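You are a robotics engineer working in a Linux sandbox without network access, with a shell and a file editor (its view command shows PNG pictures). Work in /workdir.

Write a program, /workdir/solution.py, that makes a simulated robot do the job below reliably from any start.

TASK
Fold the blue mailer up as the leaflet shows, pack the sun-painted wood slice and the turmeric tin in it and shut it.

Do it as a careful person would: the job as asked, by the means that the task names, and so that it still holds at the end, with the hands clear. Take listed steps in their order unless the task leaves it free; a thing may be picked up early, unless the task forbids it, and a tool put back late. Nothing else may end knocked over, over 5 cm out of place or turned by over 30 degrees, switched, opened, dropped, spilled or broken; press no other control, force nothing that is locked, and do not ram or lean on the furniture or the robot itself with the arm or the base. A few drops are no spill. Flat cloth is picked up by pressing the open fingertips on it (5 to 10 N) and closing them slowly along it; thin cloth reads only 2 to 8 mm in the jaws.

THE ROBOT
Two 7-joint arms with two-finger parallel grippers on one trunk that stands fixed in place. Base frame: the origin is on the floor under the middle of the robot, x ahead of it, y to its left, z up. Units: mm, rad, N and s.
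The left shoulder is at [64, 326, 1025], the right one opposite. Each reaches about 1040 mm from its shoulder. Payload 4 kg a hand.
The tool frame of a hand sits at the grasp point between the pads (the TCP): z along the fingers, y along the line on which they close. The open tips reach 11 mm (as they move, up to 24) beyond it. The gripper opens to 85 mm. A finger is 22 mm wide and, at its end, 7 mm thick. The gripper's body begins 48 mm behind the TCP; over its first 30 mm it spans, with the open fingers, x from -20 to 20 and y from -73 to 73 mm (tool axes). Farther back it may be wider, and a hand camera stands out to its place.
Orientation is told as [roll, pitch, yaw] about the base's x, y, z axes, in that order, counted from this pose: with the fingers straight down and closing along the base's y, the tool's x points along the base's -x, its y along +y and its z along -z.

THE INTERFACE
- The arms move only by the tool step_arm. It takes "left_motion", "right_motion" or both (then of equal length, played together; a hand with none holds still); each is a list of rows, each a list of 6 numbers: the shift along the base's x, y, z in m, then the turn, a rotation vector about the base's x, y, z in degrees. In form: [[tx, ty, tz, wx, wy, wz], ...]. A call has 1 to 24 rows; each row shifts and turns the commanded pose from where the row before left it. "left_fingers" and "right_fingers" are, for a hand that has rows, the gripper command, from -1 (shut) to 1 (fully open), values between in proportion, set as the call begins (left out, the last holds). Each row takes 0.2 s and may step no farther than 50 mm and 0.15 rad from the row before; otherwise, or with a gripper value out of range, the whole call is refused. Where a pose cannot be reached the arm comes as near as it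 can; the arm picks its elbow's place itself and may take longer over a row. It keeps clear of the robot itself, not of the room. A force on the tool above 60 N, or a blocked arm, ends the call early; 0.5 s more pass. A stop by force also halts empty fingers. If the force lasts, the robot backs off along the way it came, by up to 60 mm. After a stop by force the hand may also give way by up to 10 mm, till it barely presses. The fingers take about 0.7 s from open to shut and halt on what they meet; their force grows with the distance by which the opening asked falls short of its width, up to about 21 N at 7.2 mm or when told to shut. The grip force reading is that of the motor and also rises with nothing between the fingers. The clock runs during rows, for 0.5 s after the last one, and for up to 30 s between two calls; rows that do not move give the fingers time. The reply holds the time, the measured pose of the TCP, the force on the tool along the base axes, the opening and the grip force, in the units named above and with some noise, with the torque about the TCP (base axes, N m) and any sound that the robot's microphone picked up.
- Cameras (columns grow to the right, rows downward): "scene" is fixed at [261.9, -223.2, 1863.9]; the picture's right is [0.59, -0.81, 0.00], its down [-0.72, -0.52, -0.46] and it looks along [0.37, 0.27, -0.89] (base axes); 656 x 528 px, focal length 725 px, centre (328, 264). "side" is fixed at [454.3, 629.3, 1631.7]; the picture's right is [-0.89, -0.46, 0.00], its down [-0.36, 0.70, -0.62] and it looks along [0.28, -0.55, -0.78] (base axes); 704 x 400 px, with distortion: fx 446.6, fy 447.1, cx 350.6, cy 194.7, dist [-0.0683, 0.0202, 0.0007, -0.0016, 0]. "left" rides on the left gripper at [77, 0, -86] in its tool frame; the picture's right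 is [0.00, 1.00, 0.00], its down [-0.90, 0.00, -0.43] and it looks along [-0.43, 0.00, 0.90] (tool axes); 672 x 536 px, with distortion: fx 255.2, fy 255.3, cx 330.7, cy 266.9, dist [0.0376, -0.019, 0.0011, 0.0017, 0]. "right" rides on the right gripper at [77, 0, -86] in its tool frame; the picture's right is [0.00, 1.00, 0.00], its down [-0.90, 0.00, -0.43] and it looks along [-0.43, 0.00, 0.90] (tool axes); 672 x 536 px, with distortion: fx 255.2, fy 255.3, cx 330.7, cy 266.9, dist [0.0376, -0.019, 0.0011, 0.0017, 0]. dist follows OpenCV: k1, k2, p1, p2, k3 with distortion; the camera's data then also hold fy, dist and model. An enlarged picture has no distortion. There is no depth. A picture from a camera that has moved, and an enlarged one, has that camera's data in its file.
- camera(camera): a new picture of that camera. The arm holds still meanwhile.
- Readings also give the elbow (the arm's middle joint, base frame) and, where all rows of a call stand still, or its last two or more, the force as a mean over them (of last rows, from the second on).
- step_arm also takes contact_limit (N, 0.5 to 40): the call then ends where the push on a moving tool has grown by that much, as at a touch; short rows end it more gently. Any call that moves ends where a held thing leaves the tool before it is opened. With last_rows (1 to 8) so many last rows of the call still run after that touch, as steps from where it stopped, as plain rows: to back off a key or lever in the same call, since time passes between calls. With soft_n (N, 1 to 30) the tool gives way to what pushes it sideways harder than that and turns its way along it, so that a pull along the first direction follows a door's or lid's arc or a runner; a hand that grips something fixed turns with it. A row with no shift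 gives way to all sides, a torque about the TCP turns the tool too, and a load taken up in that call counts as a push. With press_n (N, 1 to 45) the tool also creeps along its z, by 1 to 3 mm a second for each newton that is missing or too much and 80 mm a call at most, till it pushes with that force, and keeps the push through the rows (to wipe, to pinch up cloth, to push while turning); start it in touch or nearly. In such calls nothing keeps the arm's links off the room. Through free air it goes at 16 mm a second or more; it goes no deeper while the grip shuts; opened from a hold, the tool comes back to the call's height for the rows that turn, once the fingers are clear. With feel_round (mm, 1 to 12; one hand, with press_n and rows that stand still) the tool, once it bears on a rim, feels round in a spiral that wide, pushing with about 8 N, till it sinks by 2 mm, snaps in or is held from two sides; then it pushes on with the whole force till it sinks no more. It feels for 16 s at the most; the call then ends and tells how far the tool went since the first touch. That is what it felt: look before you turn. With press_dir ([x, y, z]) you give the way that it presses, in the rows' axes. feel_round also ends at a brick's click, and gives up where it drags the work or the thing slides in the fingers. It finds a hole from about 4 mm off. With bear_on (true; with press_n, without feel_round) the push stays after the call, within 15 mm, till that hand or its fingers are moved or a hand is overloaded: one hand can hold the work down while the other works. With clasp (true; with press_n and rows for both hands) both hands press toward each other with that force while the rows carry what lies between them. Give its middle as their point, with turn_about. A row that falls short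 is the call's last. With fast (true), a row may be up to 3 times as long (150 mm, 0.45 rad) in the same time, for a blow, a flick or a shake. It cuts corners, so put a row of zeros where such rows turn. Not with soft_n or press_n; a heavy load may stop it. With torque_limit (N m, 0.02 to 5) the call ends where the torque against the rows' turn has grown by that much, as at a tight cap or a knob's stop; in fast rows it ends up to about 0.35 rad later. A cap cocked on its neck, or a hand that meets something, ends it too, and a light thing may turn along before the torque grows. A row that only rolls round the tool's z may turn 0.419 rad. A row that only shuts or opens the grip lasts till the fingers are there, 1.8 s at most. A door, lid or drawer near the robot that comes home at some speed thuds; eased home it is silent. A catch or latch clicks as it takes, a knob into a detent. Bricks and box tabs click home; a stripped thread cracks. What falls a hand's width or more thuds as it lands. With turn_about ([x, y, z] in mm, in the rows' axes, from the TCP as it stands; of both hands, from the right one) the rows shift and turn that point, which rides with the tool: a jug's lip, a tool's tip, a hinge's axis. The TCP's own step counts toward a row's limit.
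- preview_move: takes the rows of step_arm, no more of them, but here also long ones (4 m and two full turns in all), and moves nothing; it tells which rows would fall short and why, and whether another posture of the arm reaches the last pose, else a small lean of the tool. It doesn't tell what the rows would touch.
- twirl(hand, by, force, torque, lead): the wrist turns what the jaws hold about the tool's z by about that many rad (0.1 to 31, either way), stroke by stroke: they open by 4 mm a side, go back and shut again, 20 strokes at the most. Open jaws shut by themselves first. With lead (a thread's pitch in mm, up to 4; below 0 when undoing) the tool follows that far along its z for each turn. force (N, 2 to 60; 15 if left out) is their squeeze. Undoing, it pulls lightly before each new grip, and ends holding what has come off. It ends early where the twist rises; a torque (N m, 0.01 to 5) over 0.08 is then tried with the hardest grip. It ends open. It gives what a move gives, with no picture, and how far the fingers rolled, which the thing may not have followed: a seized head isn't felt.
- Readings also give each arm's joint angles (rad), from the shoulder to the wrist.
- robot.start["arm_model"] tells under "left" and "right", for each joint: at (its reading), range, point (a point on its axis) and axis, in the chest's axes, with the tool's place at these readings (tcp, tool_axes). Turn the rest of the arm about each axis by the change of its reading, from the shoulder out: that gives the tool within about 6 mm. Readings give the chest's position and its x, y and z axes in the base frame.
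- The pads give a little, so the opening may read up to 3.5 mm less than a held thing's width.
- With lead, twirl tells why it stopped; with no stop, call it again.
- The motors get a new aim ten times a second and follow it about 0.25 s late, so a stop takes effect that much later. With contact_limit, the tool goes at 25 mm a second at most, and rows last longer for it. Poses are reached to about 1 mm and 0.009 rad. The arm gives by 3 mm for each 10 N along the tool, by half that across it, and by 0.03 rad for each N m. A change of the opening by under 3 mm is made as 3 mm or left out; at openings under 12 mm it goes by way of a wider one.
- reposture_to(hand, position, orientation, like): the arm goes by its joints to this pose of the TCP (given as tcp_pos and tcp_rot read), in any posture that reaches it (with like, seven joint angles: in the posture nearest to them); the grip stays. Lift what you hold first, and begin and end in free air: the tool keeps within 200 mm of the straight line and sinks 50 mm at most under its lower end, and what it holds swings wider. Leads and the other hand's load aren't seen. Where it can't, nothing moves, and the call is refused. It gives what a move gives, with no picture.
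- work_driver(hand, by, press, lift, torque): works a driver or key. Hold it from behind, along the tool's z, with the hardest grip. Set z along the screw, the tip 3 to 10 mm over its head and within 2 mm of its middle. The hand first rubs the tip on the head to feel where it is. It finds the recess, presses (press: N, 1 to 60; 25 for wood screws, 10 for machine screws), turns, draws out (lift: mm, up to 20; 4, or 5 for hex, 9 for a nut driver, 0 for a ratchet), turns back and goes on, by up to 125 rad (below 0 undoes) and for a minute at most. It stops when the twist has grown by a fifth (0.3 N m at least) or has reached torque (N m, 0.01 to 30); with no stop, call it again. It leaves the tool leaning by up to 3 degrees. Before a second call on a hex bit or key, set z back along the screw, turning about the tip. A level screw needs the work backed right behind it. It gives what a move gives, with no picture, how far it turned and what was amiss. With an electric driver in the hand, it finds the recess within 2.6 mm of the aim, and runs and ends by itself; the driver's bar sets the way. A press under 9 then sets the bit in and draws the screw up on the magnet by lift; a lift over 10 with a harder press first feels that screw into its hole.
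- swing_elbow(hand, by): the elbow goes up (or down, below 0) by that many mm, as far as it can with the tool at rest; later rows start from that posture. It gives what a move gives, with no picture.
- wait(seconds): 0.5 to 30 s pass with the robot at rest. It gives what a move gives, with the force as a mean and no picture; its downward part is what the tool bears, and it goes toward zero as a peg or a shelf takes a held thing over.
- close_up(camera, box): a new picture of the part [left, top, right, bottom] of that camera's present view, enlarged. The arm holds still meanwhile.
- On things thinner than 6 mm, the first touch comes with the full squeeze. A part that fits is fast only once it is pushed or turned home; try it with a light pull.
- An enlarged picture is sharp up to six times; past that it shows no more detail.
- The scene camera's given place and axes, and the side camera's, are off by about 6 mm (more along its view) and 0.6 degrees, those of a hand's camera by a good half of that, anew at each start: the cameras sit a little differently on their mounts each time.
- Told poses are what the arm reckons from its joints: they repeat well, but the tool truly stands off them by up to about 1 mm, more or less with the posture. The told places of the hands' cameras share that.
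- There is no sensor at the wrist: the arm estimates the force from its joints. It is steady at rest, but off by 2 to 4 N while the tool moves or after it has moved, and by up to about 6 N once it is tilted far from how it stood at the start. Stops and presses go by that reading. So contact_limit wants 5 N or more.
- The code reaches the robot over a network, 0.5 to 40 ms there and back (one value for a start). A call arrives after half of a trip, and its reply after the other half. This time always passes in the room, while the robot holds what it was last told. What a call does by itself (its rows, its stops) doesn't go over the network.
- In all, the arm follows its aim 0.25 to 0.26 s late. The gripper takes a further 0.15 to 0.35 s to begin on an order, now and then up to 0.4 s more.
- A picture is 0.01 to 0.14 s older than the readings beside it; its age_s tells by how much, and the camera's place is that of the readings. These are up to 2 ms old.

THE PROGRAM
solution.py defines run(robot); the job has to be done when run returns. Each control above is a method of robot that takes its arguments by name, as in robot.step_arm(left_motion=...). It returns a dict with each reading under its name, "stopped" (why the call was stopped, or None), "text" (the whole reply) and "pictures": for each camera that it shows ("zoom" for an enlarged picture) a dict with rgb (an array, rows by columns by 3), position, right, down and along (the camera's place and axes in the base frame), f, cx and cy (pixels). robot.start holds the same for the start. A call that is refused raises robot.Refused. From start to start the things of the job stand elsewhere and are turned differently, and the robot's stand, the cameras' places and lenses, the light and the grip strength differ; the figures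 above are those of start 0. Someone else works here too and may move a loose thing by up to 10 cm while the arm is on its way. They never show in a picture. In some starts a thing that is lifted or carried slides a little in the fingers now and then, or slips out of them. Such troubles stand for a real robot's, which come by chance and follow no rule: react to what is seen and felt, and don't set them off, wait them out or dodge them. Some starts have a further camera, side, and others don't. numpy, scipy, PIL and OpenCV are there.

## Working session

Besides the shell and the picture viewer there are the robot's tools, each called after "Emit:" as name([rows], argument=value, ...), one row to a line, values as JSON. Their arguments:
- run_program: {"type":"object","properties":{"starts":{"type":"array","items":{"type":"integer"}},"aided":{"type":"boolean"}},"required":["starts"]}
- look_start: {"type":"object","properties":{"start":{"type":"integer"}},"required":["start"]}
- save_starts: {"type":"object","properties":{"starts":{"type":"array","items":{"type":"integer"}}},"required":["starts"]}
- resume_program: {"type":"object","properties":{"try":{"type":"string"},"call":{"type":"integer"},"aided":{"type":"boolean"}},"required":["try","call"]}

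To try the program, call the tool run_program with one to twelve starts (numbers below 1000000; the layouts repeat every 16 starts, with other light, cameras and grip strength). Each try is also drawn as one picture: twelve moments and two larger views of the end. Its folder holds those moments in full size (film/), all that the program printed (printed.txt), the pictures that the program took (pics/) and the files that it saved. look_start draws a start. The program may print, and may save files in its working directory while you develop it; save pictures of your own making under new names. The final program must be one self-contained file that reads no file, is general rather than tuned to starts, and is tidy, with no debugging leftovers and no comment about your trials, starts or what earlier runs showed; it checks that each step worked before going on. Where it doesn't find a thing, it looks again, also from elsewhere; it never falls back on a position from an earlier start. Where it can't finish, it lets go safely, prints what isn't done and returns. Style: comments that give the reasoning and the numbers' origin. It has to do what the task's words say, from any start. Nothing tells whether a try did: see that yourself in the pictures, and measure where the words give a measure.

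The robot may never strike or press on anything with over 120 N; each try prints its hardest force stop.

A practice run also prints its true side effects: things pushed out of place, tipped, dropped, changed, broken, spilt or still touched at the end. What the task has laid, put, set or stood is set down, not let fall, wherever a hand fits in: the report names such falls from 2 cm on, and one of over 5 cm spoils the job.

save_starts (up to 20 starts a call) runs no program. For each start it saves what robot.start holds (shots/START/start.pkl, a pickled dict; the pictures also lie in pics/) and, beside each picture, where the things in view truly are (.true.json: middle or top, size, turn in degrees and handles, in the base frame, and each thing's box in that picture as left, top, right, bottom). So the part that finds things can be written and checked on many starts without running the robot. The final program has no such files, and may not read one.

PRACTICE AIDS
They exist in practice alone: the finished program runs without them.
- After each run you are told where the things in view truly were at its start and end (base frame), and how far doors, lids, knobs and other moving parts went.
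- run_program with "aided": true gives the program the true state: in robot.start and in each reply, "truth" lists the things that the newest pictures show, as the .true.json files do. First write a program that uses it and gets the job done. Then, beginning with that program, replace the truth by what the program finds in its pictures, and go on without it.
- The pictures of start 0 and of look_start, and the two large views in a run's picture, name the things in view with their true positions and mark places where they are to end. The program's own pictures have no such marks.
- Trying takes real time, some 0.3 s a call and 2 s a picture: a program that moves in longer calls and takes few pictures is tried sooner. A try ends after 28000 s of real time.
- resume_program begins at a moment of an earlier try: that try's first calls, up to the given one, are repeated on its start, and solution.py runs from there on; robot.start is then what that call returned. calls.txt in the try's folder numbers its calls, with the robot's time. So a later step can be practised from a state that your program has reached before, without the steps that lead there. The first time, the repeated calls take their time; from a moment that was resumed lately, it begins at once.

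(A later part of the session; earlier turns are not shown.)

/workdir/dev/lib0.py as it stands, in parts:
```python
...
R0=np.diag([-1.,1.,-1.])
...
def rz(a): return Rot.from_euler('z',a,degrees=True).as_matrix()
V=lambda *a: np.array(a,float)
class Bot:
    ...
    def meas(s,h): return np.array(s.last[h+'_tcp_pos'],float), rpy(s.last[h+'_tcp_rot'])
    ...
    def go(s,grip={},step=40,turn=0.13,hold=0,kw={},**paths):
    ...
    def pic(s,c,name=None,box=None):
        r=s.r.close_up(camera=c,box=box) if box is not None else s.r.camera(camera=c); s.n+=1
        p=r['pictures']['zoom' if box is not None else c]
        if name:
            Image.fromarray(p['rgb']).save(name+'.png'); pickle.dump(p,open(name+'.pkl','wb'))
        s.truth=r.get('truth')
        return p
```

View /workdir/runs/004_start0/film.png

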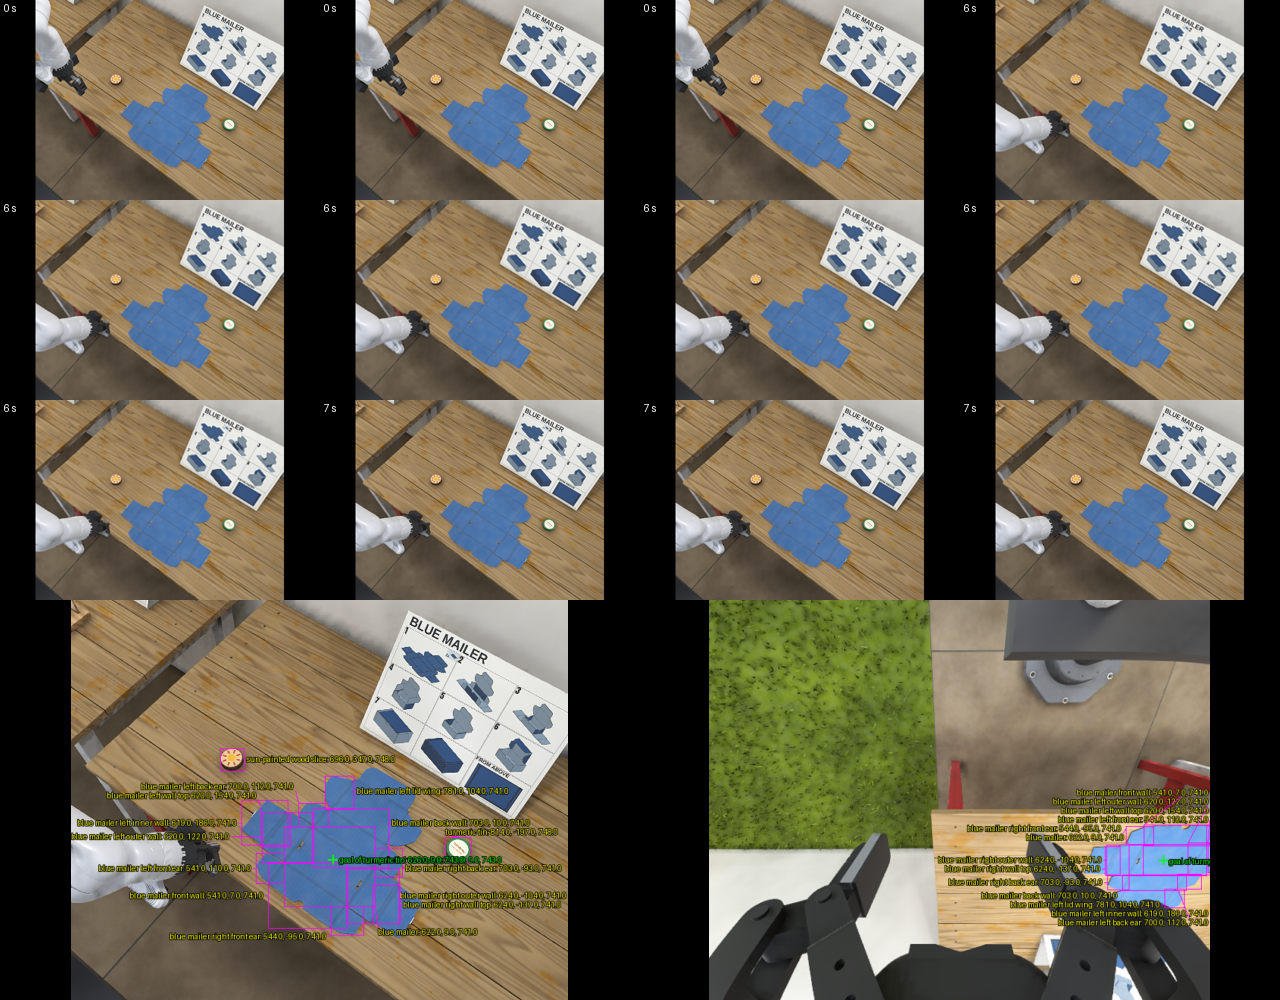

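```bash
cd /workdir && cat >> dev/lib0.py <<'E'
class Arm:
    def __init__(s,m,chest):
        s.q0=np.array(m['at']); s.lim=np.array(m['range']); s.P=np.array(m['point'])+chest
        s.A=np.array(m['axis']); s.A/=np.linalg.norm(s.A,axis=1)[:,None]
        s.p=np.array(m['tcp'])+chest; s.R=np.array(m['tool_axes']).T
    def fk(s,q):
        R=np.eye(3); t=np.zeros(3); P=[];A=[]
        Qs=Rot.from_rotvec(s.A*(q-s.q0)[:,None]).as_matrix()
        for i in range(7):
            P.append(R@s.P[i]+t);A.append(R@s.A[i])
            t=t+R@(s.P[i]-Qs[i]@s.P[i]); R=R@Qs[i]
        return R@s.p+t,R@s.R,np.array(P),np.array(A)
    def ik(s,p,R,q=None,bias=0.1,it=80):
        best=None
        for q7 in ([None] if q is not None else (-2,0,2)):
            x=np.array(q,float) if q7 is None else V(-.4,.8,0,1.2,0,1.1,q7)
            for k in range(it):
                c,C,P,A=s.fk(x)
                e=np.r_[(p-c)/300,Rot.from_matrix(R@C.T).as_rotvec()]
                J=np.r_[np.cross(A,c-P).T/300,A.T]
                Ji=J.T@np.linalg.inv(J@J.T+1e-4*np.eye(6))
                g=-bias*x*V(0,0,1,0,.5,.3,.1)*(k<it-15)
                d=Ji@e+(np.eye(7)-Ji@J)@g
                x=np.clip(x+d*min(1,.4/(np.abs(d).max()+1e-9)),s.lim[:,0]+.02,s.lim[:,1]-.02)
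            err=np.linalg.norm(e)*300
            if best is None or err<best[1]-.5: best=(x,err)
        return best
def arms():
    st=pickle.load(open('/workdir/shots/0/start.pkl','rb'))
    return {h:Arm(st['arm_model'][h],np.array(st['chest position'])) for h in('left','right')}
def repost(b,h,p,R):
    q,e=ARMS[h].ik(p,R)
    b.last=b.r.reposture_to(hand=h,position=list(map(float,p)),orientation=list(map(float,Rot.from_matrix(R@R0.T).as_euler('xyz'))),like=list(map(float,q))); b.n+=1
    b.cmd[h]=b.meas(h)
    print('repost',h,np.round(q,2),round(e,1),b.last[h+'_joint angles'],b.last[h+'_tcp_pos'],b.last['stopped'])
def tool(z,x):
    z=np.array(z,float); z/=np.linalg.norm(z); x=np.array(x,float); x-=z*(x@z); x/=np.linalg.norm(x)
    return np.c_[x,np.cross(z,x),z]
def say(b,*hs,tag=''):
    for h in hs:
        L=b.last; c=b.cmd[h][0]
        print(f"[{b.n}] {tag} {h[0]} t={L['clock']} d={np.round(np.array(L[h+'_tcp_pos'])-c,1)} F={L[h+'_contact_force']} w={L[h+'_grip_width']}",[l for l in L['text'].split('\n') if 'reach' in l or 'sound' in l or 'heard' in l or 'clear' in l])
def angs(b):
    t=b.last.get('truth') or b.truth
    return {x['name'].replace('blue mailer ',''):x.get('now',(x.get('centre'),x.get('yaw'),x.get('tilt'))) for x in t if 'mailer' in x['name'] and 'inside' not in x['name']}
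ARMS=arms()
E
cat > dev/e1.py <<'E'
def run(robot):
    b=Bot(robot)
    repost(b,'left',V(600,150,1000),tool([0,0,-1],[1,0,0]))
    r=b.go(left=[(V(640,10,950),tool([.3,0,-1],[1,0,0]))]); say(b,'left')
    print(r.keys()); print(angs(b))
    b.pic('left','h1'); print(angs(b))
    b.pic('left','h1a',[170,60,500,320])
    r=b.go(left=[(V(690,10,950),tool([.48,0,-1],[1,0,0]))]); say(b,'left')
    b.pic('left','h2'); print(angs(b))
    b.pic('left','h2a',[170,100,500,360])
    b.go(left=[(V(620,100,850),tool([0,0,-1],[1,0,0]))],grip={'left':-1}); say(b,'left')
    b.pic('left','h3')
    b.pic('side','g1',[280,120,480,320])
    b.pic('scene','g2',[180,130,420,370])
    repost(b,'right',V(600,-250,900),tool([0,0,-1],[1,0,0]))
    b.go(right=[(V(600,-230,850),tool([0,0,-1],[1,0,0])),(V(620,-150,830),tool([0,1,-.7],[1,0,0]))]); say(b,'right')
    b.pic('right','h4')
E
cat dev/lib0.py dev/e1.py > solution.py
```

```text
(no output)
```

Emit:
run_program(starts=[0], aided=true)

```text
start 0: the program ran to its end; ended at 25 s after 14 calls; force stops 0; side effects: none; picture: runs/005_start0/film.png
truly, at the start (base frame, mm): blue mailer middle [622.0, 9.0, 741.0], turned -89.0 degrees; sun-painted wood slice middle [696.0, 347.0, 748.0], turned -61.0 degrees; blue mailer inside top [626.0, 9.0, 743.0], turned -89.0 degrees; turmeric tin middle [814.0, -197.0, 748.0], turned -102.0 degrees; blue mailer left inner wall middle [619.0, 186.0, 741.0], turned to -0.0 degrees (shut 90.0, open 0.0); blue mailer left front ear middle [541.0, 110.0, 741.0], turned to -0.0 degrees (shut 90.0, open 0.0); blue mailer left wall top middle [620.0, 154.0, 741.0], turned to -0.0 degrees (shut 90.0, open 0.0); blue mailer left outer wall middle [620.0, 122.0, 741.0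], turned to -0.0 degrees (shut 90.0, open 0.0); blue mailer front wall middle [541.0, 7.0, 741.0], turned to 0.0 degrees (shut 90.0, open 0.0); blue mailer left back ear middle [700.0, 112.0, 741.0], turned to 0.0 degrees (shut 90.0, open 0.0)
truly, at the end (base frame, mm): blue mailer middle [622.0, 9.0, 741.0], turned -89.0 degrees; sun-painted wood slice middle [696.0, 347.0, 748.0], turned -61.0 degrees; blue mailer inside top [626.0, 9.0, 743.0], turned -89.0 degrees; turmeric tin middle [814.0, -197.0, 748.0], turned -102.0 degrees; blue mailer right wall top middle [624.0, -137.0, 741.0], turned to -0.0 degrees (shut 90.0, open 0.0); blue mailer right inner wall middle [624.0, -169.0, 741.0], turned to -0.0 degrees (shut 90.0, open 0.0); blue mailer right outer wall middle [624.0, -104.0, 741.0], turned to -0.0 degrees (shut 90.0, open 0.0); blue mailer left outer wall middle [620.0, 122.0, 741.0], turned to -0.0 degrees (shut 90.0, open 0.0); blue mailer left wall top middle [620.0, 154.0, 741.0], turned to -0.0 degrees (shut 90.0, open 0.0); blue mailer right front ear middle [544.0, -95.0, 741.0], turned to -0.0 degrees (shut 90.0, open 0.0); blue mailer right back ear middle [703.0, -93.0, 741.0], turned to 0.0 degrees (shut 90.0, open 0.0); blue mailer left front ear middle [541.0, 110.0, 741.0], turned to -0.0 degrees (shut 90.0, open 0.0); blue mailer left back ear middle [700.0, 112.0, 741.0], turned to 0.0 degrees (shut 90.0, open 0.0); blue mailer left inner wall middle [619.0, 186.0, 741.0], turned to -0.0 degrees (shut 90.0, open 0.0); blue mailer front wall middle [541.0, 7.0, 741.0], turned to 0.0 degrees (shut 90.0, open 0.0); blue mailer back wall middle [703.0, 10.0, 741.0], turned to -0.0 degrees (shut 90.0, open 0.0)
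truly, parts that move: blue mailer left inner wall turns from 90 (shut) to 0 (open) degrees: -0 at the start, -0 to -0 on the way, -0 at the end; blue mailer left front ear turns from 90 (shut) to 0 (open) degrees: -0 at the start, -0 to -0 on the way, -0 at the end; blue mailer left wall top turns from 90 (shut) to 0 (open) degrees: -0 at the start, -0 to -0 on the way, -0 at the end; blue mailer left outer wall turns from 90 (shut) to 0 (open) degrees: -0 at the start, -0 to -0 on the way, -0 at the end; blue mailer front wall turns from 90 (shut) to 0 (open) degrees: 0 at the start, 0 to 0 on the way, 0 at the end; blue mailer left back ear turns from 90 (shut) to 0 (open) degrees: 0 at the start, 0 to 0 on the way, 0 at the end; blue mailer back wall turns from 90 (shut) to 0 (open) degrees: -0 at the start, -0 to -0 on the way, -0 at the end; blue mailer left lid wing turns from 90 (shut) to 0 (open) degrees: 0 at the start, 0 to 0 on the way, 0 at the end
repost left [ 0.32  0.66  0.    1.06 -0.    1.42 -0.32] 0.0 [0.325, 0.663, 0.009, 1.056, -0.003, 1.424, -0.316] [600.3, 149.9, 1000.3] None
[2]  l t=9.5 d=[-0.1  0.3 -0.1] F=[0.7, 1.8, -0.3] w=85.3 []
dict_keys(['stopped', 'text', 'clock', 'left_tcp_pos', 'left_tcp_rot', 'left_contact_force', 'left_moment', 'left_grip_width', 'left_grip_force', 'left_joint angles', 'left_elbow', 'right_tcp_pos', 'right_tcp_rot', 'right_contact_force', 'right_moment', 'right_grip_width', 'right_grip_force', 'right_joint angles', 'right_elbow', "left joints allow a turn about the tool's z of", 'chest position', 'chest axes', 'truth', 'pictures'])
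{'blue mailer': ([622.0, 9.0, 741.0], -89.0, 0), 'back wall': -0.0, 'front wall': 0.0, 'left outer wall': -0.0, 'right outer wall': -0.0, 'left back ear': 0.0, 'right back ear': 0.0, 'left front ear': -0.0, 'right front ear': -0.0, 'lid': -0.0, 'left wall top': -0.0, 'right wall top': -0.0, 'left lid wing': 0.0}
{'blue mailer': ([622.0, 9.0, 741.0], -89.0, 0), 'back wall': -0.0, 'front wall': 0.0, 'left outer wall': -0.0, 'right outer wall': -0.0, 'left back ear': 0.0, 'right back ear': 0.0, 'left front ear': -0.0, 'right front ear': -0.0, 'lid': -0.0, 'left wall top': -0.0, 'right wall top': -0.0, 'left lid wing': 0.0}
[5]  l t=11.1 d=[-0.7  0.2 -0.8] F=[0.0, 2.1, 0.1] w=85.3 []
{'blue mailer': ([622.0, 9.0, 741.0], -89.0, 0), 'back wall': -0.0, 'lid': -0.0, 'right back ear': 0.0, 'left back ear': 0.0, 'right outer wall': -0.0, 'left outer wall': -0.0, 'right lid wing': 0.0, 'left lid wing': 0.0, 'front wall': 0.0, 'right wall top': -0.0, 'left wall top': -0.0, 'tuck flap': -0.0}
[8]  l t=13.7 d=[ 0.2 -0.2  0.4] F=[1.8, 1.6, 0.3] w=0.0 []
repost right [ 0.14  0.68 -0.    1.36  0.    1.1  -0.15] 0.0 [0.134, 0.682, -0.021, 1.36, 0.017, 1.1, -0.162] [599.7, -250.0, 899.7] None
[13]  r t=24.5 d=[0.3 0.2 0.2] F=[-3.3, 0.9, -1.6] w=85.3 []
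```

```bash
cd /workdir && cat > dev/mont.py <<'E'
import sys,glob,os
from PIL import Image, ImageDraw
# usage: mont.py run cols width names...
run=glob.glob(f'/workdir/runs/{int(sys.argv[1]):03d}_*')[0]; cols=int(sys.argv[2]); w=int(sys.argv[3])
fs=[]
for n in sys.argv[4:]: fs+=sorted(glob.glob(f'{run}/{n}.png'))
ims=[Image.open(f).convert('RGB') for f in fs]
h=max(int(i.size[1]*w/i.size[0]) for i in ims)
W=Image.new('RGB',(cols*w,h*((len(ims)+cols-1)//cols)))
for k,(f,i) in enumerate(zip(fs,ims)):
    i=i.resize((w,int(i.size[1]*w/i.size[0])),Image.LANCZOS); ImageDraw.Draw(i).text((3,3),os.path.basename(f)[:-4],fill=(255,255,0))
    W.paste(i,(k%cols*w,k//cols*h))
W.save('/workdir/pics/m.png')
E
python3 dev/mont.py 5 4 480 'h*' 'g*'; ls runs/005_start0/pics
```

```text
000_left.json
000_left.png
000_right.json
000_right.png
000_scene.json
000_scene.png
000_side.json
000_side.png
004_left.json
004_left.png
005_zoom.json
005_zoom.png
007_left.json
007_left.png
008_zoom.json
008_zoom.png
011_left.json
011_left.png
012_zoom.json
012_zoom.png
013_zoom.json
013_zoom.png
017_right.json
017_right.png
```

View /workdir/pics/m.png

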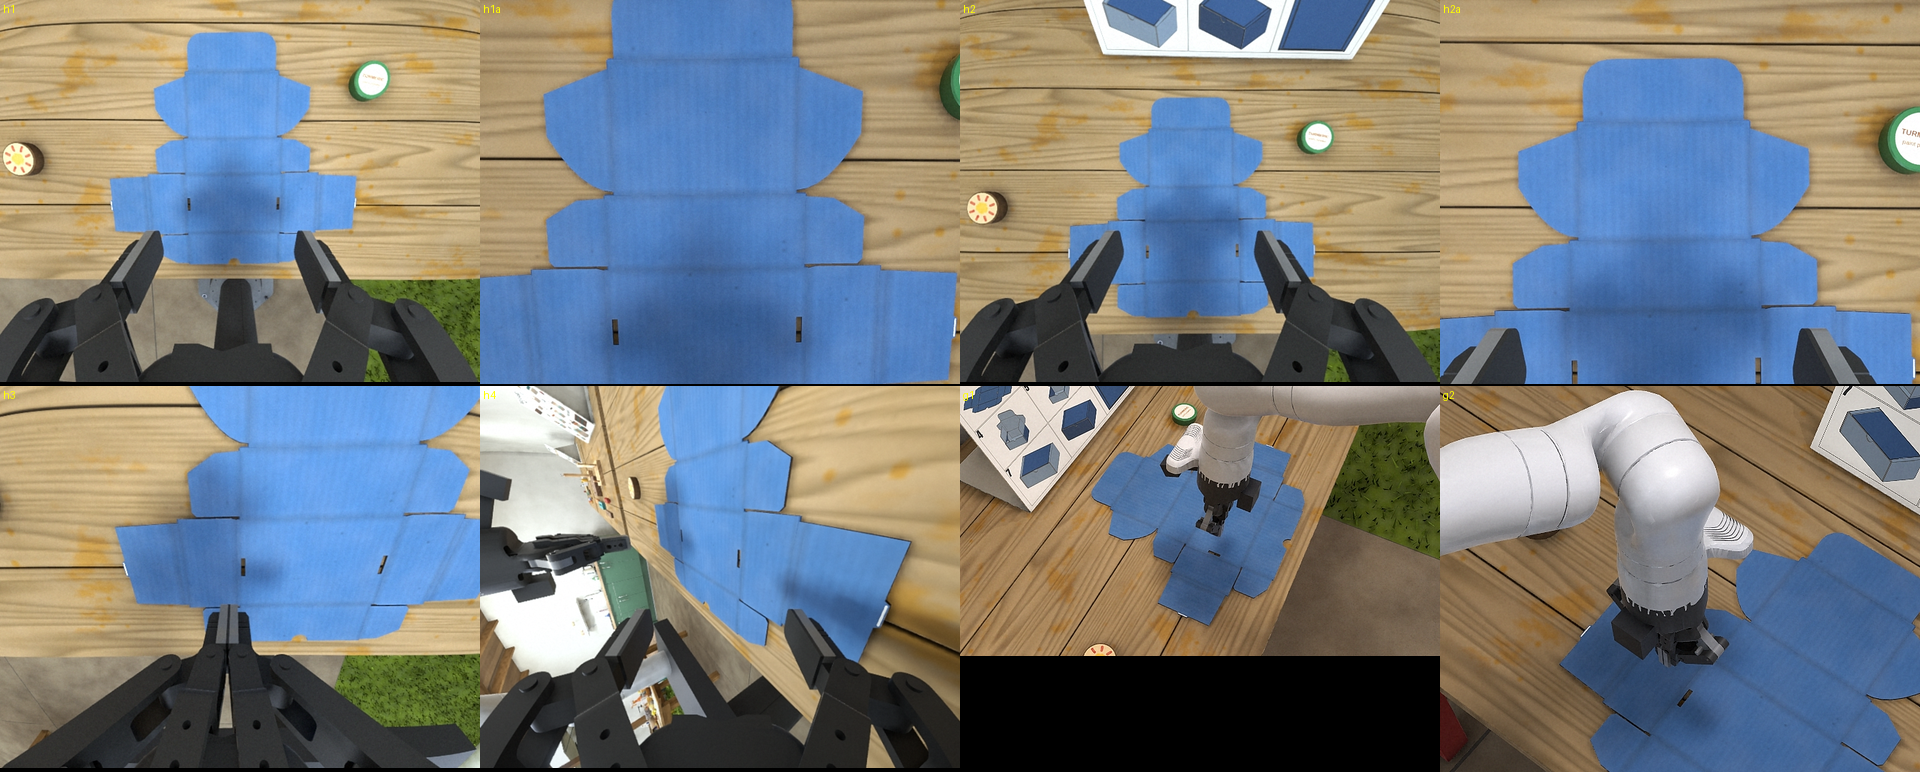

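```bash
cd /workdir && cat >> dev/lib0.py <<'E'
def project(p,X):
    d=np.asarray(X,float)-p['position']; z=d@p['along']; x=d@p['right']/z; y=d@p['down']/z
    if 'dist' in p:
        k1,k2,p1,p2,k3=p['dist']; r=x*x+y*y; g=1+r*(k1+r*(k2+r*k3))
        x,y=x*g+2*p1*x*y+p2*(r+2*x*x),y*g+p1*(r+2*y*y)+2*p2*x*y
    return np.stack([p['f']*x+p['cx'],p.get('fy',p['f'])*y+p['cy']],-1)
def rectify(p,O,ex,ey,xr,yr,s,grid=10):
    import cv2
    xs=np.arange(xr[0],xr[1],1/s); ys=np.arange(yr[1],yr[0],-1/s)
    X=O+xs[None,:,None]*np.array(ex)+ys[:,None,None]*np.array(ey)
    m=(project(p,X)-.5).astype(np.float32)
    im=cv2.remap(p['rgb'],m[...,0],m[...,1],cv2.INTER_CUBIC).copy()
    if grid:
        o=im.copy()
        for x in range(int(np.ceil(xr[0]/grid))*grid,int(xr[1]),grid):
            c=int(round((x-xr[0])*s)); cv2.line(o,(c,0),(c,9999),(255,255,0) if x%50 else (255,0,0),1)
            if x%(2*grid)==0: cv2.putText(im,str(x),(c,10),0,.35,(255,255,255)); cv2.putText(o,str(x),(c,10),0,.35,(255,255,255))
        for y in range(int(np.ceil(yr[0]/grid))*grid,int(yr[1]),grid):
            c=int(round((yr[1]-y)*s)); cv2.line(o,(0,c),(9999,c),(255,255,0) if y%50 else (255,0,0),1)
            if y%(2*grid)==0: cv2.putText(im,str(y),(0,c),0,.35,(255,255,255)); cv2.putText(o,str(y),(0,c),0,.35,(255,255,255))
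        im=cv2.addWeighted(im,.7,o,.3,0)
    return im
E
cat > dev/e1.py <<'E'
def run(robot):
    b=Bot(robot)
    repost(b,'left',V(560,200,950),tool([0,0,-1],[1,0,0]))
    # right camera looks along +y
    a=np.radians(25.6)
    repost(b,'right',V(560,-200,1000),tool([0,0,-1],[0,1,0]))
    b.go(right=[(V(560,-150,930),tool([0,np.cos(a),np.sin(a)],[0,0,1]))]); say(b,'right')
    for g in (-1,0,1):
        b.go(left=[b.cmd['left']],hold=5,grip={'left':g})
        if g==-1: b.pic('right','full')
        pickle.dump(b.meas('left'),open('pose_a.pkl','wb'))
        b.pic('right',f'a{g}',[230,170,430,330])
    b.go(left=[(V(560,200,950),tool([0,0,-1],[0,-1,0]))])
    for g in (1,0,-1):
        b.go(left=[b.cmd['left']],hold=5,grip={'left':g})
        pickle.dump(b.meas('left'),open('pose_b.pkl','wb'))
        b.pic('right',f'b{g}',[230,170,430,330])
    b.go(left=[(V(560,200,1010),tool([0,0,-1],[0,1,0]))]); say(b,'left')
    pickle.dump(b.meas('left'),open('pose_c.pkl','wb'))
    b.pic('right',f'c',[230,120,430,280])
E
cat dev/lib0.py dev/e1.py > solution.py
python3 - <<'E'
import sys; sys.path.insert(0,'/workdir/dev')
from lib0 import *
p=pickle.load(open('/workdir/runs/005_start0/h1.pkl','rb'))
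R=rz(0.8)
im=rectify(p,V(622,9,742.5),-R[:,1],R[:,0],(-220,220),(-150,280),3)
Image.fromarray(im).save('/workdir/pics/m.png')
E
```

```text
(no output)
```

View /workdir/pics/m.png

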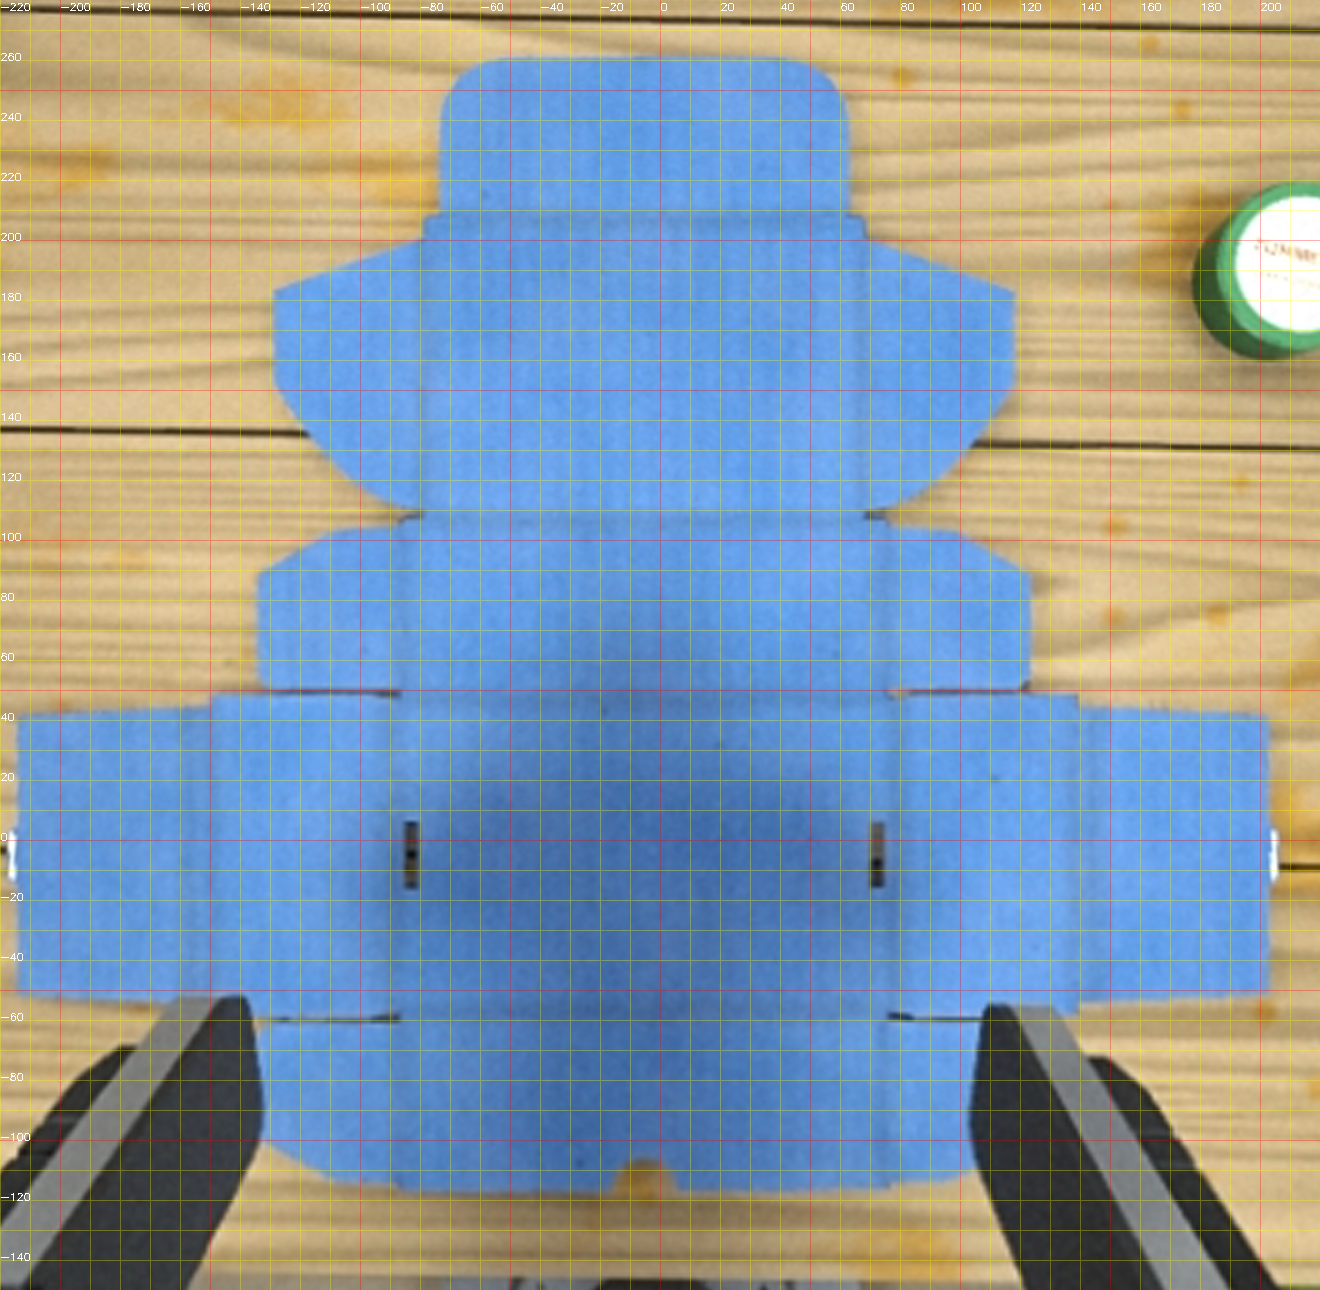

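Emit:
run_program(starts=[0])

```text
start 0: the program ran to its end; ended at 48 s after 20 calls; force stops 0; side effects: none; picture: runs/006_start0/film.png
truly, at the start (base frame, mm): blue mailer middle [622.0, 9.0, 741.0], turned -89.0 degrees; sun-painted wood slice middle [696.0, 347.0, 748.0], turned -61.0 degrees; blue mailer inside top [626.0, 9.0, 743.0], turned -89.0 degrees; turmeric tin middle [814.0, -197.0, 748.0], turned -102.0 degrees; blue mailer left inner wall middle [619.0, 186.0, 741.0], turned to -0.0 degrees (shut 90.0, open 0.0); blue mailer left front ear middle [541.0, 110.0, 741.0], turned to -0.0 degrees (shut 90.0, open 0.0); blue mailer left wall top middle [620.0, 154.0, 741.0], turned to -0.0 degrees (shut 90.0, open 0.0); blue mailer left outer wall middle [620.0, 122.0, 741.0], turned to -0.0 degrees (shut 90.0, open 0.0); blue mailer front wall middle [541.0, 7.0, 741.0], turned to 0.0 degrees (shut 90.0, open 0.0); blue mailer left back ear middle [700.0, 112.0, 741.0], turned to 0.0 degrees (shut 90.0, open 0.0)
truly, at the end (base frame, mm): blue mailer middle [622.0, 9.0, 741.0], turned -89.0 degrees; sun-painted wood slice middle [696.0, 347.0, 748.0], turned -61.0 degrees; blue mailer inside top [626.0, 9.0, 743.0], turned -89.0 degrees; turmeric tin middle [814.0, -197.0, 748.0], turned -102.0 degrees; blue mailer right front ear middle [544.0, -95.0, 741.0], turned to -0.0 degrees (shut 90.0, open 0.0); blue mailer right wall top middle [624.0, -137.0, 741.0], turned to -0.0 degrees (shut 90.0, open 0.0); blue mailer right inner wall middle [624.0, -169.0, 741.0], turned to -0.0 degrees (shut 90.0, open 0.0); blue mailer right outer wall middle [624.0, -104.0, 741.0], turned to -0.0 degrees (shut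 90.0, open 0.0); blue mailer right back ear middle [703.0, -93.0, 741.0], turned to 0.0 degrees (shut 90.0, open 0.0); blue mailer front wall middle [541.0, 7.0, 741.0], turned to 0.0 degrees (shut 90.0, open 0.0); blue mailer left inner wall middle [619.0, 186.0, 741.0], turned to -0.0 degrees (shut 90.0, open 0.0); blue mailer left wall top middle [620.0, 154.0, 741.0], turned to -0.0 degrees (shut 90.0, open 0.0); blue mailer left front ear middle [541.0, 110.0, 741.0], turned to -0.0 degrees (shut 90.0, open 0.0); blue mailer left outer wall middle [620.0, 122.0, 741.0], turned to -0.0 degrees (shut 90.0, open 0.0); blue mailer back wall middle [703.0, 10.0, 741.0], turned to -0.0 degrees (shut 90.0, open 0.0); blue mailer right lid wing middle [784.0, -83.0, 741.0], turned to 0.0 degrees (shut 90.0, open 0.0)
truly, parts that move: blue mailer left inner wall turns from 90 (shut) to 0 (open) degrees: -0 at the start, -0 to -0 on the way, -0 at the end; blue mailer left front ear turns from 90 (shut) to 0 (open) degrees: -0 at the start, -0 to -0 on the way, -0 at the end; blue mailer left wall top turns from 90 (shut) to 0 (open) degrees: -0 at the start, -0 to -0 on the way, -0 at the end; blue mailer left outer wall turns from 90 (shut) to 0 (open) degrees: -0 at the start, -0 to -0 on the way, -0 at the end; blue mailer front wall turns from 90 (shut) to 0 (open) degrees: 0 at the start, 0 to 0 on the way, 0 at the end; blue mailer left back ear turns from 90 (shut) to 0 (open) degrees: 0 at the start, 0 to 0 on the way, 0 at the end; blue mailer back wall turns from 90 (shut) to 0 (open) degrees: -0 at the start, -0 to -0 on the way, -0 at the end; blue mailer left lid wing turns from 90 (shut) to 0 (open) degrees: 0 at the start, 0 to 0 on the way, 0 at the end
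repost left [ 0.25  0.57  0.    1.4  -0.    1.18 -0.25] 0.0 [0.253, 0.565, 0.003, 1.4, -0.003, 1.176, -0.246] [559.6, 200.0, 950.1] None
repost right [ 0.22  0.53 -0.05  1.29  0.03  1.32  1.3 ] 0.0 [0.195, 0.531, -0.098, 1.299, 0.051, 1.311, 1.276] [560.1, -199.9, 999.5] None
[3]  r t=23.1 d=[0.1 0.  1.2] F=[-3.8, 1.1, 0.5] w=85.3 []
[19]  l t=47.7 d=[-0.2  0.3 -0.1] F=[1.5, 1.0, -2.1] w=0.0 []
```

```bash
cd /workdir && python3 - <<'E'
import sys; sys.path.insert(0,'/workdir/dev')
from lib0 import *
d='/workdir/runs/006_start0/'
out=[]
for n,ps,ax in [('a-1','a',0),('b-1','b',1),('b0','b',1),('b1','b',1)]:
    p=pickle.load(open(d+n+'.pkl','rb')); O,R=pickle.load(open(d+f'pose_{ps}.pkl','rb'))
    out.append(rectify(p,O,R[:,ax],-R[:,2],(-90,110) if ax==0 else (-80,80),(-40,170),2.8))
Image.fromarray(np.concatenate(out,1)).save('/workdir/pics/m2.png')
E
python3 dev/mont.py 6 2 672 full c
```

```text
(no output)
```

View /workdir/pics/m2.png

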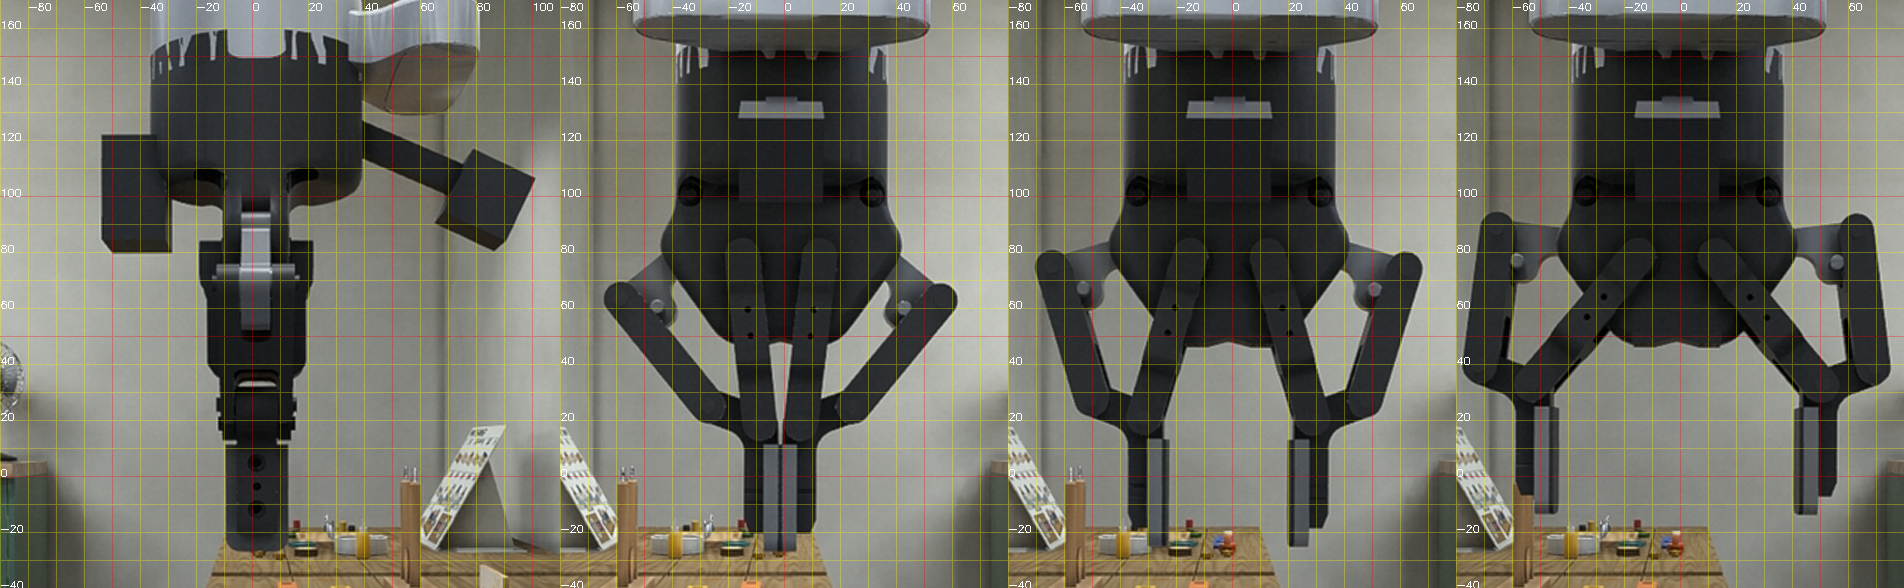

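View /workdir/pics/m.png

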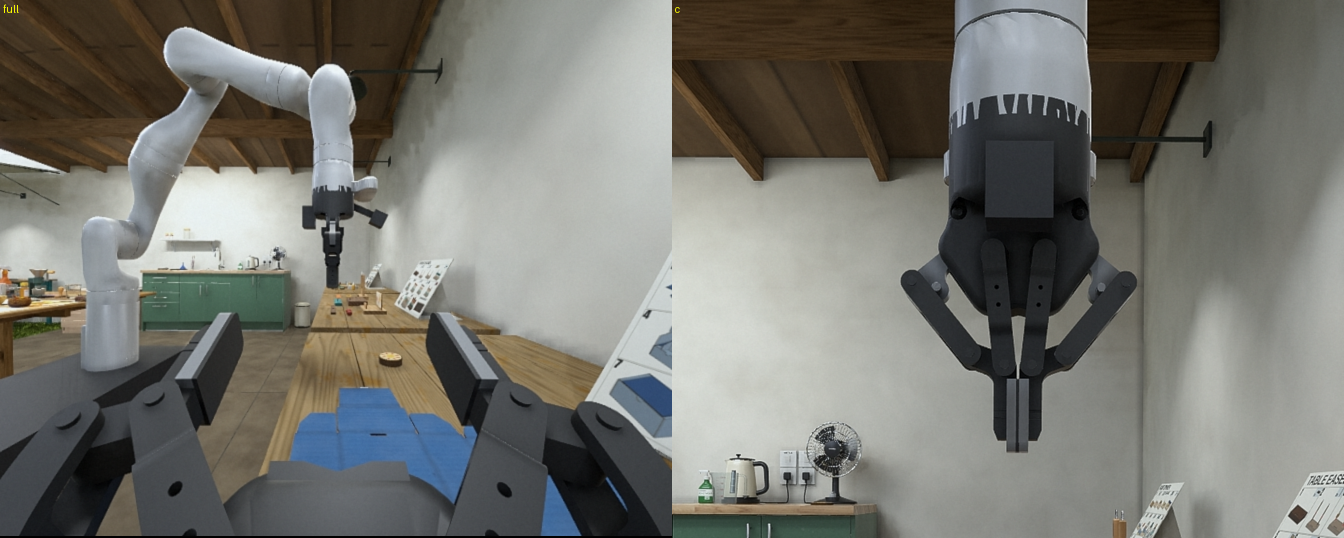

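```bash
cd /workdir && cat >> dev/lib0.py <<'E'
BO=V(622,9,740); BR=rz(0.8)
def at(p,z,x,off=(0,0,24)):
    R=BR@tool(z,x); return BO+BR@np.array(p,float)-R@np.array(off,float),R
def tipof(b,h,off=(0,0,24)):
    p,R=b.meas(h); return np.round(BR.T@(p+R@np.array(off,float)-BO),1)
def sync(b,h): b.cmd[h]=b.meas(h)
def A(b,*names):
    a=angs(b); return {n:a.get(n) for n in names+('blue mailer',)}
sd=lambda a:np.sin(np.radians(a)); cd=lambda a:np.cos(np.radians(a))
E
cat > dev/e1.py <<'E'
def run(robot):
    b=Bot(robot)
    zr=(0,sd(25),-cd(25)); zl=(0,0,-1); X=(1,0,0)
    repost(b,'right',*at((15,-50,120),zr,X))
    b.go(right=[at((15,-50,10),zr,X,(0,-7,24))],grip={'right':-1},hold=2); say(b,'right')
    b.go(right=[at((15,-50,-5),zr,X,(0,-7,24))],kw=dict(contact_limit=6)); say(b,'right'); print(tipof(b,'right',(0,-7,24)))
    print(b.last['text'])
    b.go(right=[b.cmd['right']],hold=5,kw=dict(press_n=15,press_dir=[0,0,-1],bear_on=True)); say(b,'right'); print(tipof(b,'right',(0,-7,24)))
    off=(11,0,24)
    repost(b,'left',*at((-118,55,120),zl,X,off))
    b.go(left=[at((-118,55,8),zl,X,off)],grip={'left':-1},hold=2); say(b,'left')
    b.go(left=[at((-118,55,-5),zl,X,off)],kw=dict(contact_limit=5)); say(b,'left'); t=tipof(b,'left',off); print(t)
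    b.go(left=[at((-118,55,0.7),zl,X,off)],hold=2); say(b,'left'); print(tipof(b,'left',off))
    for u in (-112,-111,-110,-109.3):
        b.go(left=[at((u,55,0.7),zl,X,off)],hold=2); say(b,'left',tag=u); print(A(b,'front wall'))
    for a in (3,6,10,15,20,30,45,60,75,90):
        b.go(left=[at((-51.5-57.8*cd(a),55,0.7+57.8*sd(a)),zl,X,off)],hold=2,step=3); say(b,'left',tag=a); print(A(b,'front wall'))
        if a in(10,45,90): b.pic('left',f'l{a}'); print(A(b,'front wall'))
    b.go(left=[at((-110,55,58),zl,X,off)],hold=2,step=10); b.pic('left','lrel'); print(A(b,'front wall'))
    b.last=robot.wait(seconds=10); b.pic('left','lrel2'); print(A(b,'front wall'))
E
cat dev/lib0.py dev/e1.py > solution.py
```

```text
(no output)
```

Emit:
run_program(starts=[0], aided=true)

```text
start 0: the program ran to its end; ended at 60 s after 29 calls; force stops 0; side effects: gift box is still touched; picture: runs/007_start0/film.png
truly, at the start (base frame, mm): blue mailer middle [622.0, 9.0, 741.0], turned -89.0 degrees; sun-painted wood slice middle [696.0, 347.0, 748.0], turned -61.0 degrees; blue mailer inside top [626.0, 9.0, 743.0], turned -89.0 degrees; turmeric tin middle [814.0, -197.0, 748.0], turned -102.0 degrees; blue mailer left inner wall middle [619.0, 186.0, 741.0], turned to -0.0 degrees (shut 90.0, open 0.0); blue mailer left front ear middle [541.0, 110.0, 741.0], turned to -0.0 degrees (shut 90.0, open 0.0); blue mailer left wall top middle [620.0, 154.0, 741.0], turned to -0.0 degrees (shut 90.0, open 0.0); blue mailer left outer wall middle [620.0, 122.0, 741.0], turned to -0.0 degrees (shut 90.0, open 0.0); blue mailer front wall middle [541.0, 7.0, 741.0], turned to 0.0 degrees (shut 90.0, open 0.0); blue mailer left back ear middle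 [700.0, 112.0, 741.0], turned to 0.0 degrees (shut 90.0, open 0.0)
truly, at the end (base frame, mm): blue mailer middle [625.0, 12.0, 741.0], turned -89.0 degrees; sun-painted wood slice middle [696.0, 347.0, 748.0], turned -61.0 degrees; blue mailer inside top [629.0, 13.0, 743.0], turned -89.0 degrees; turmeric tin middle [814.0, -197.0, 748.0], turned -102.0 degrees; blue mailer right outer wall middle [627.0, -101.0, 742.0], turned to 0.1 degrees (shut 90.0, open 0.0); blue mailer right back ear middle [706.0, -89.0, 742.0], turned to 0.0 degrees (shut 90.0, open 0.0); blue mailer right wall top middle [627.0, -133.0, 742.0], turned to -0.0 degrees (shut 90.0, open 0.0); blue mailer back wall middle [706.0, 14.0, 741.0], turned to 0.0 degrees (shut 90.0, open 0.0); blue mailer right front ear middle [547.0, -91.0, 742.0], turned to 0.0 degrees (shut 90.0, open 0.0); blue mailer front wall middle [544.0, 11.0, 742.0], turned to 0.0 degrees (shut 90.0, open 0.0); blue mailer left front ear middle [543.0, 114.0, 742.0], turned to -0.0 degrees (shut 90.0, open 0.0); blue mailer right inner wall middle [628.0, -165.0, 742.0], turned to -0.0 degrees (shut 90.0, open 0.0); blue mailer right lid wing middle [787.0, -78.0, 742.0], turned to 0.0 degrees (shut 90.0, open 0.0); blue mailer left outer wall middle [623.0, 125.0, 742.0], turned to 0.0 degrees (shut 90.0, open 0.0); blue mailer lid middle [785.0, 15.0, 742.0], turned to -0.0 degrees (shut 90.0, open 0.0); blue mailer left wall top middle [622.0, 158.0, 742.0], turned to -0.0 degrees (shut 90.0, open 0.0)
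truly, parts that move: blue mailer left inner wall turns from 90 (shut) to 0 (open) degrees: -0 at the start, -0 to -0 on the way, -0 at the end; blue mailer left front ear turns from 90 (shut) to 0 (open) degrees: -0 at the start, -0 to -0 on the way, -0 at the end; blue mailer left wall top turns from 90 (shut) to 0 (open) degrees: -0 at the start, -0 to -0 on the way, -0 at the end; blue mailer left outer wall turns from 90 (shut) to 0 (open) degrees: -0 at the start, -0 to -0 on the way, 0 at the end; blue mailer front wall turns from 90 (shut) to 0 (open) degrees: 0 at the start, 0 to 0 on the way, 0 at the end; blue mailer left back ear turns from 90 (shut) to 0 (open) degrees: 0 at the start, 0 to 0 on the way, -0 at the end; blue mailer right outer wall turns from 90 (shut) to 0 (open) degrees: -0 at the start, -0 to 0.1 on the way, 0.1 at the end; blue mailer right back ear turns from 90 (shut) to 0 (open) degrees: 0 at the start, 0 to 0 on the way, 0 at the end
rce on the tool changed by as much as was asked; the commanded pose now lies on the row's line, as far along as the tool got
[7]  l t=23.4 d=[0. 0. 0.] F=[0.6, 0.7, 1.5] w=0.0 []
[-118.5   55.4   -0.5]
[8]  l t=24.6 d=[ 0.3 -0.1 -0.3] F=[0.8, 0.7, 1.0] w=0.0 []
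[-117.8   55.     0.4]
[9] -112 l t=25.7 d=[ 0.1 -0.4  0.1] F=[1.1, 0.9, -0.1] w=0.0 []
{'front wall': 0.0, 'blue mailer': ([624.0, 12.0, 741.0], -89.0, 0)}
[10] -111 l t=26.8 d=[-0.  -0.6 -0.8] F=[0.7, 0.2, 0.9] w=0.0 []
{'front wall': 0.0, 'blue mailer': ([624.0, 12.0, 741.0], -89.0, 0)}
[11] -110 l t=27.9 d=[ 0.6 -0.  -0.4] F=[-0.7, 0.2, 0.4] w=0.0 []
{'front wall': 0.0, 'blue mailer': ([624.0, 12.0, 741.0], -89.0, 0)}
[12] -109.3 l t=29.1 d=[-0.3 -0.1 -0.1] F=[-0.6, -0.3, 0.6] w=0.0 []
{'front wall': 0.0, 'blue mailer': ([624.0, 12.0, 741.0], -89.0, 0)}
[13] 3 l t=30.4 d=[-0.4 -0.3 -0.3] F=[0.6, 0.8, -1.0] w=0.0 []
{'front wall': 0.0, 'blue mailer': ([624.0, 12.0, 741.0], -89.0, 0)}
[14] 6 l t=31.7 d=[ 0.  -0.5 -0.4] F=[0.2, 0.4, -1.5] w=0.0 []
{'front wall': 0.0, 'blue mailer': ([624.0, 12.0, 741.0], -89.0, 0)}
[15] 10 l t=33.1 d=[ 0.3 -0.  -0. ] F=[1.4, 0.1, -1.3] w=0.0 []
{'front wall': 0.0, 'blue mailer': ([624.0, 12.0, 741.0], -89.0, 0)}
{'front wall': 0.0, 'blue mailer': ([624.0, 12.0, 741.0], -89.0, 0)}
[17] 15 l t=34.7 d=[-0.2  0.4  0.1] F=[0.9, 1.1, -0.9] w=0.0 []
{'front wall': 0.0, 'blue mailer': ([624.0, 12.0, 741.0], -89.0, 0)}
[18] 20 l t=36.0 d=[-0.  -0.5 -0.5] F=[-0.5, 1.3, -0.3] w=0.0 []
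{'front wall': 0.0, 'blue mailer': ([624.0, 12.0, 741.0], -89.0, 0)}
[19] 30 l t=37.7 d=[ 0.6 -0.2  0.4] F=[0.0, 1.3, -0.6] w=0.0 []
{'front wall': 0.0, 'blue mailer': ([624.0, 12.0, 741.0], -89.0, 0)}
[20] 45 l t=39.9 d=[ 0.  -0.8  0. ] F=[0.3, 1.7, -0.1] w=0.0 []
{'front wall': 0.0, 'blue mailer': ([624.0, 12.0, 741.0], -89.0, 0)}
{'front wall': 0.0, 'blue mailer': ([624.0, 12.0, 741.0], -89.0, 0)}
[22] 60 l t=42.2 d=[-0.5 -0.5 -0.4] F=[-0.4, -0.3, -0.7] w=0.0 []
{'front wall': 0.0, 'blue mailer': ([624.0, 12.0, 741.0], -89.0, 0)}
[23] 75 l t=44.4 d=[ 0.1 -0.6 -0.2] F=[1.8, 0.6, 0.9] w=0.0 []
{'front wall': 0.0, 'blue mailer': ([624.0, 12.0, 741.0], -89.0, 0)}
[24] 90 l t=46.5 d=[-0.  -0.6 -0.8] F=[0.7, 0.6, 0.2] w=0.0 []
{'front wall': 0.0, 'blue mailer': ([624.0, 12.0, 741.0], -89.0, 0)}
{'front wall': 0.0, 'blue mailer': ([624.0, 12.0, 741.0], -89.0, 0)}
{'front wall': 0.0, 'blue mailer': ([624.0, 12.0, 741.0], -89.0, 0)}
{'front wall': 0.0, 'blue mailer': ([625.0, 12.0, 741.0], -89.0, 0)}
```

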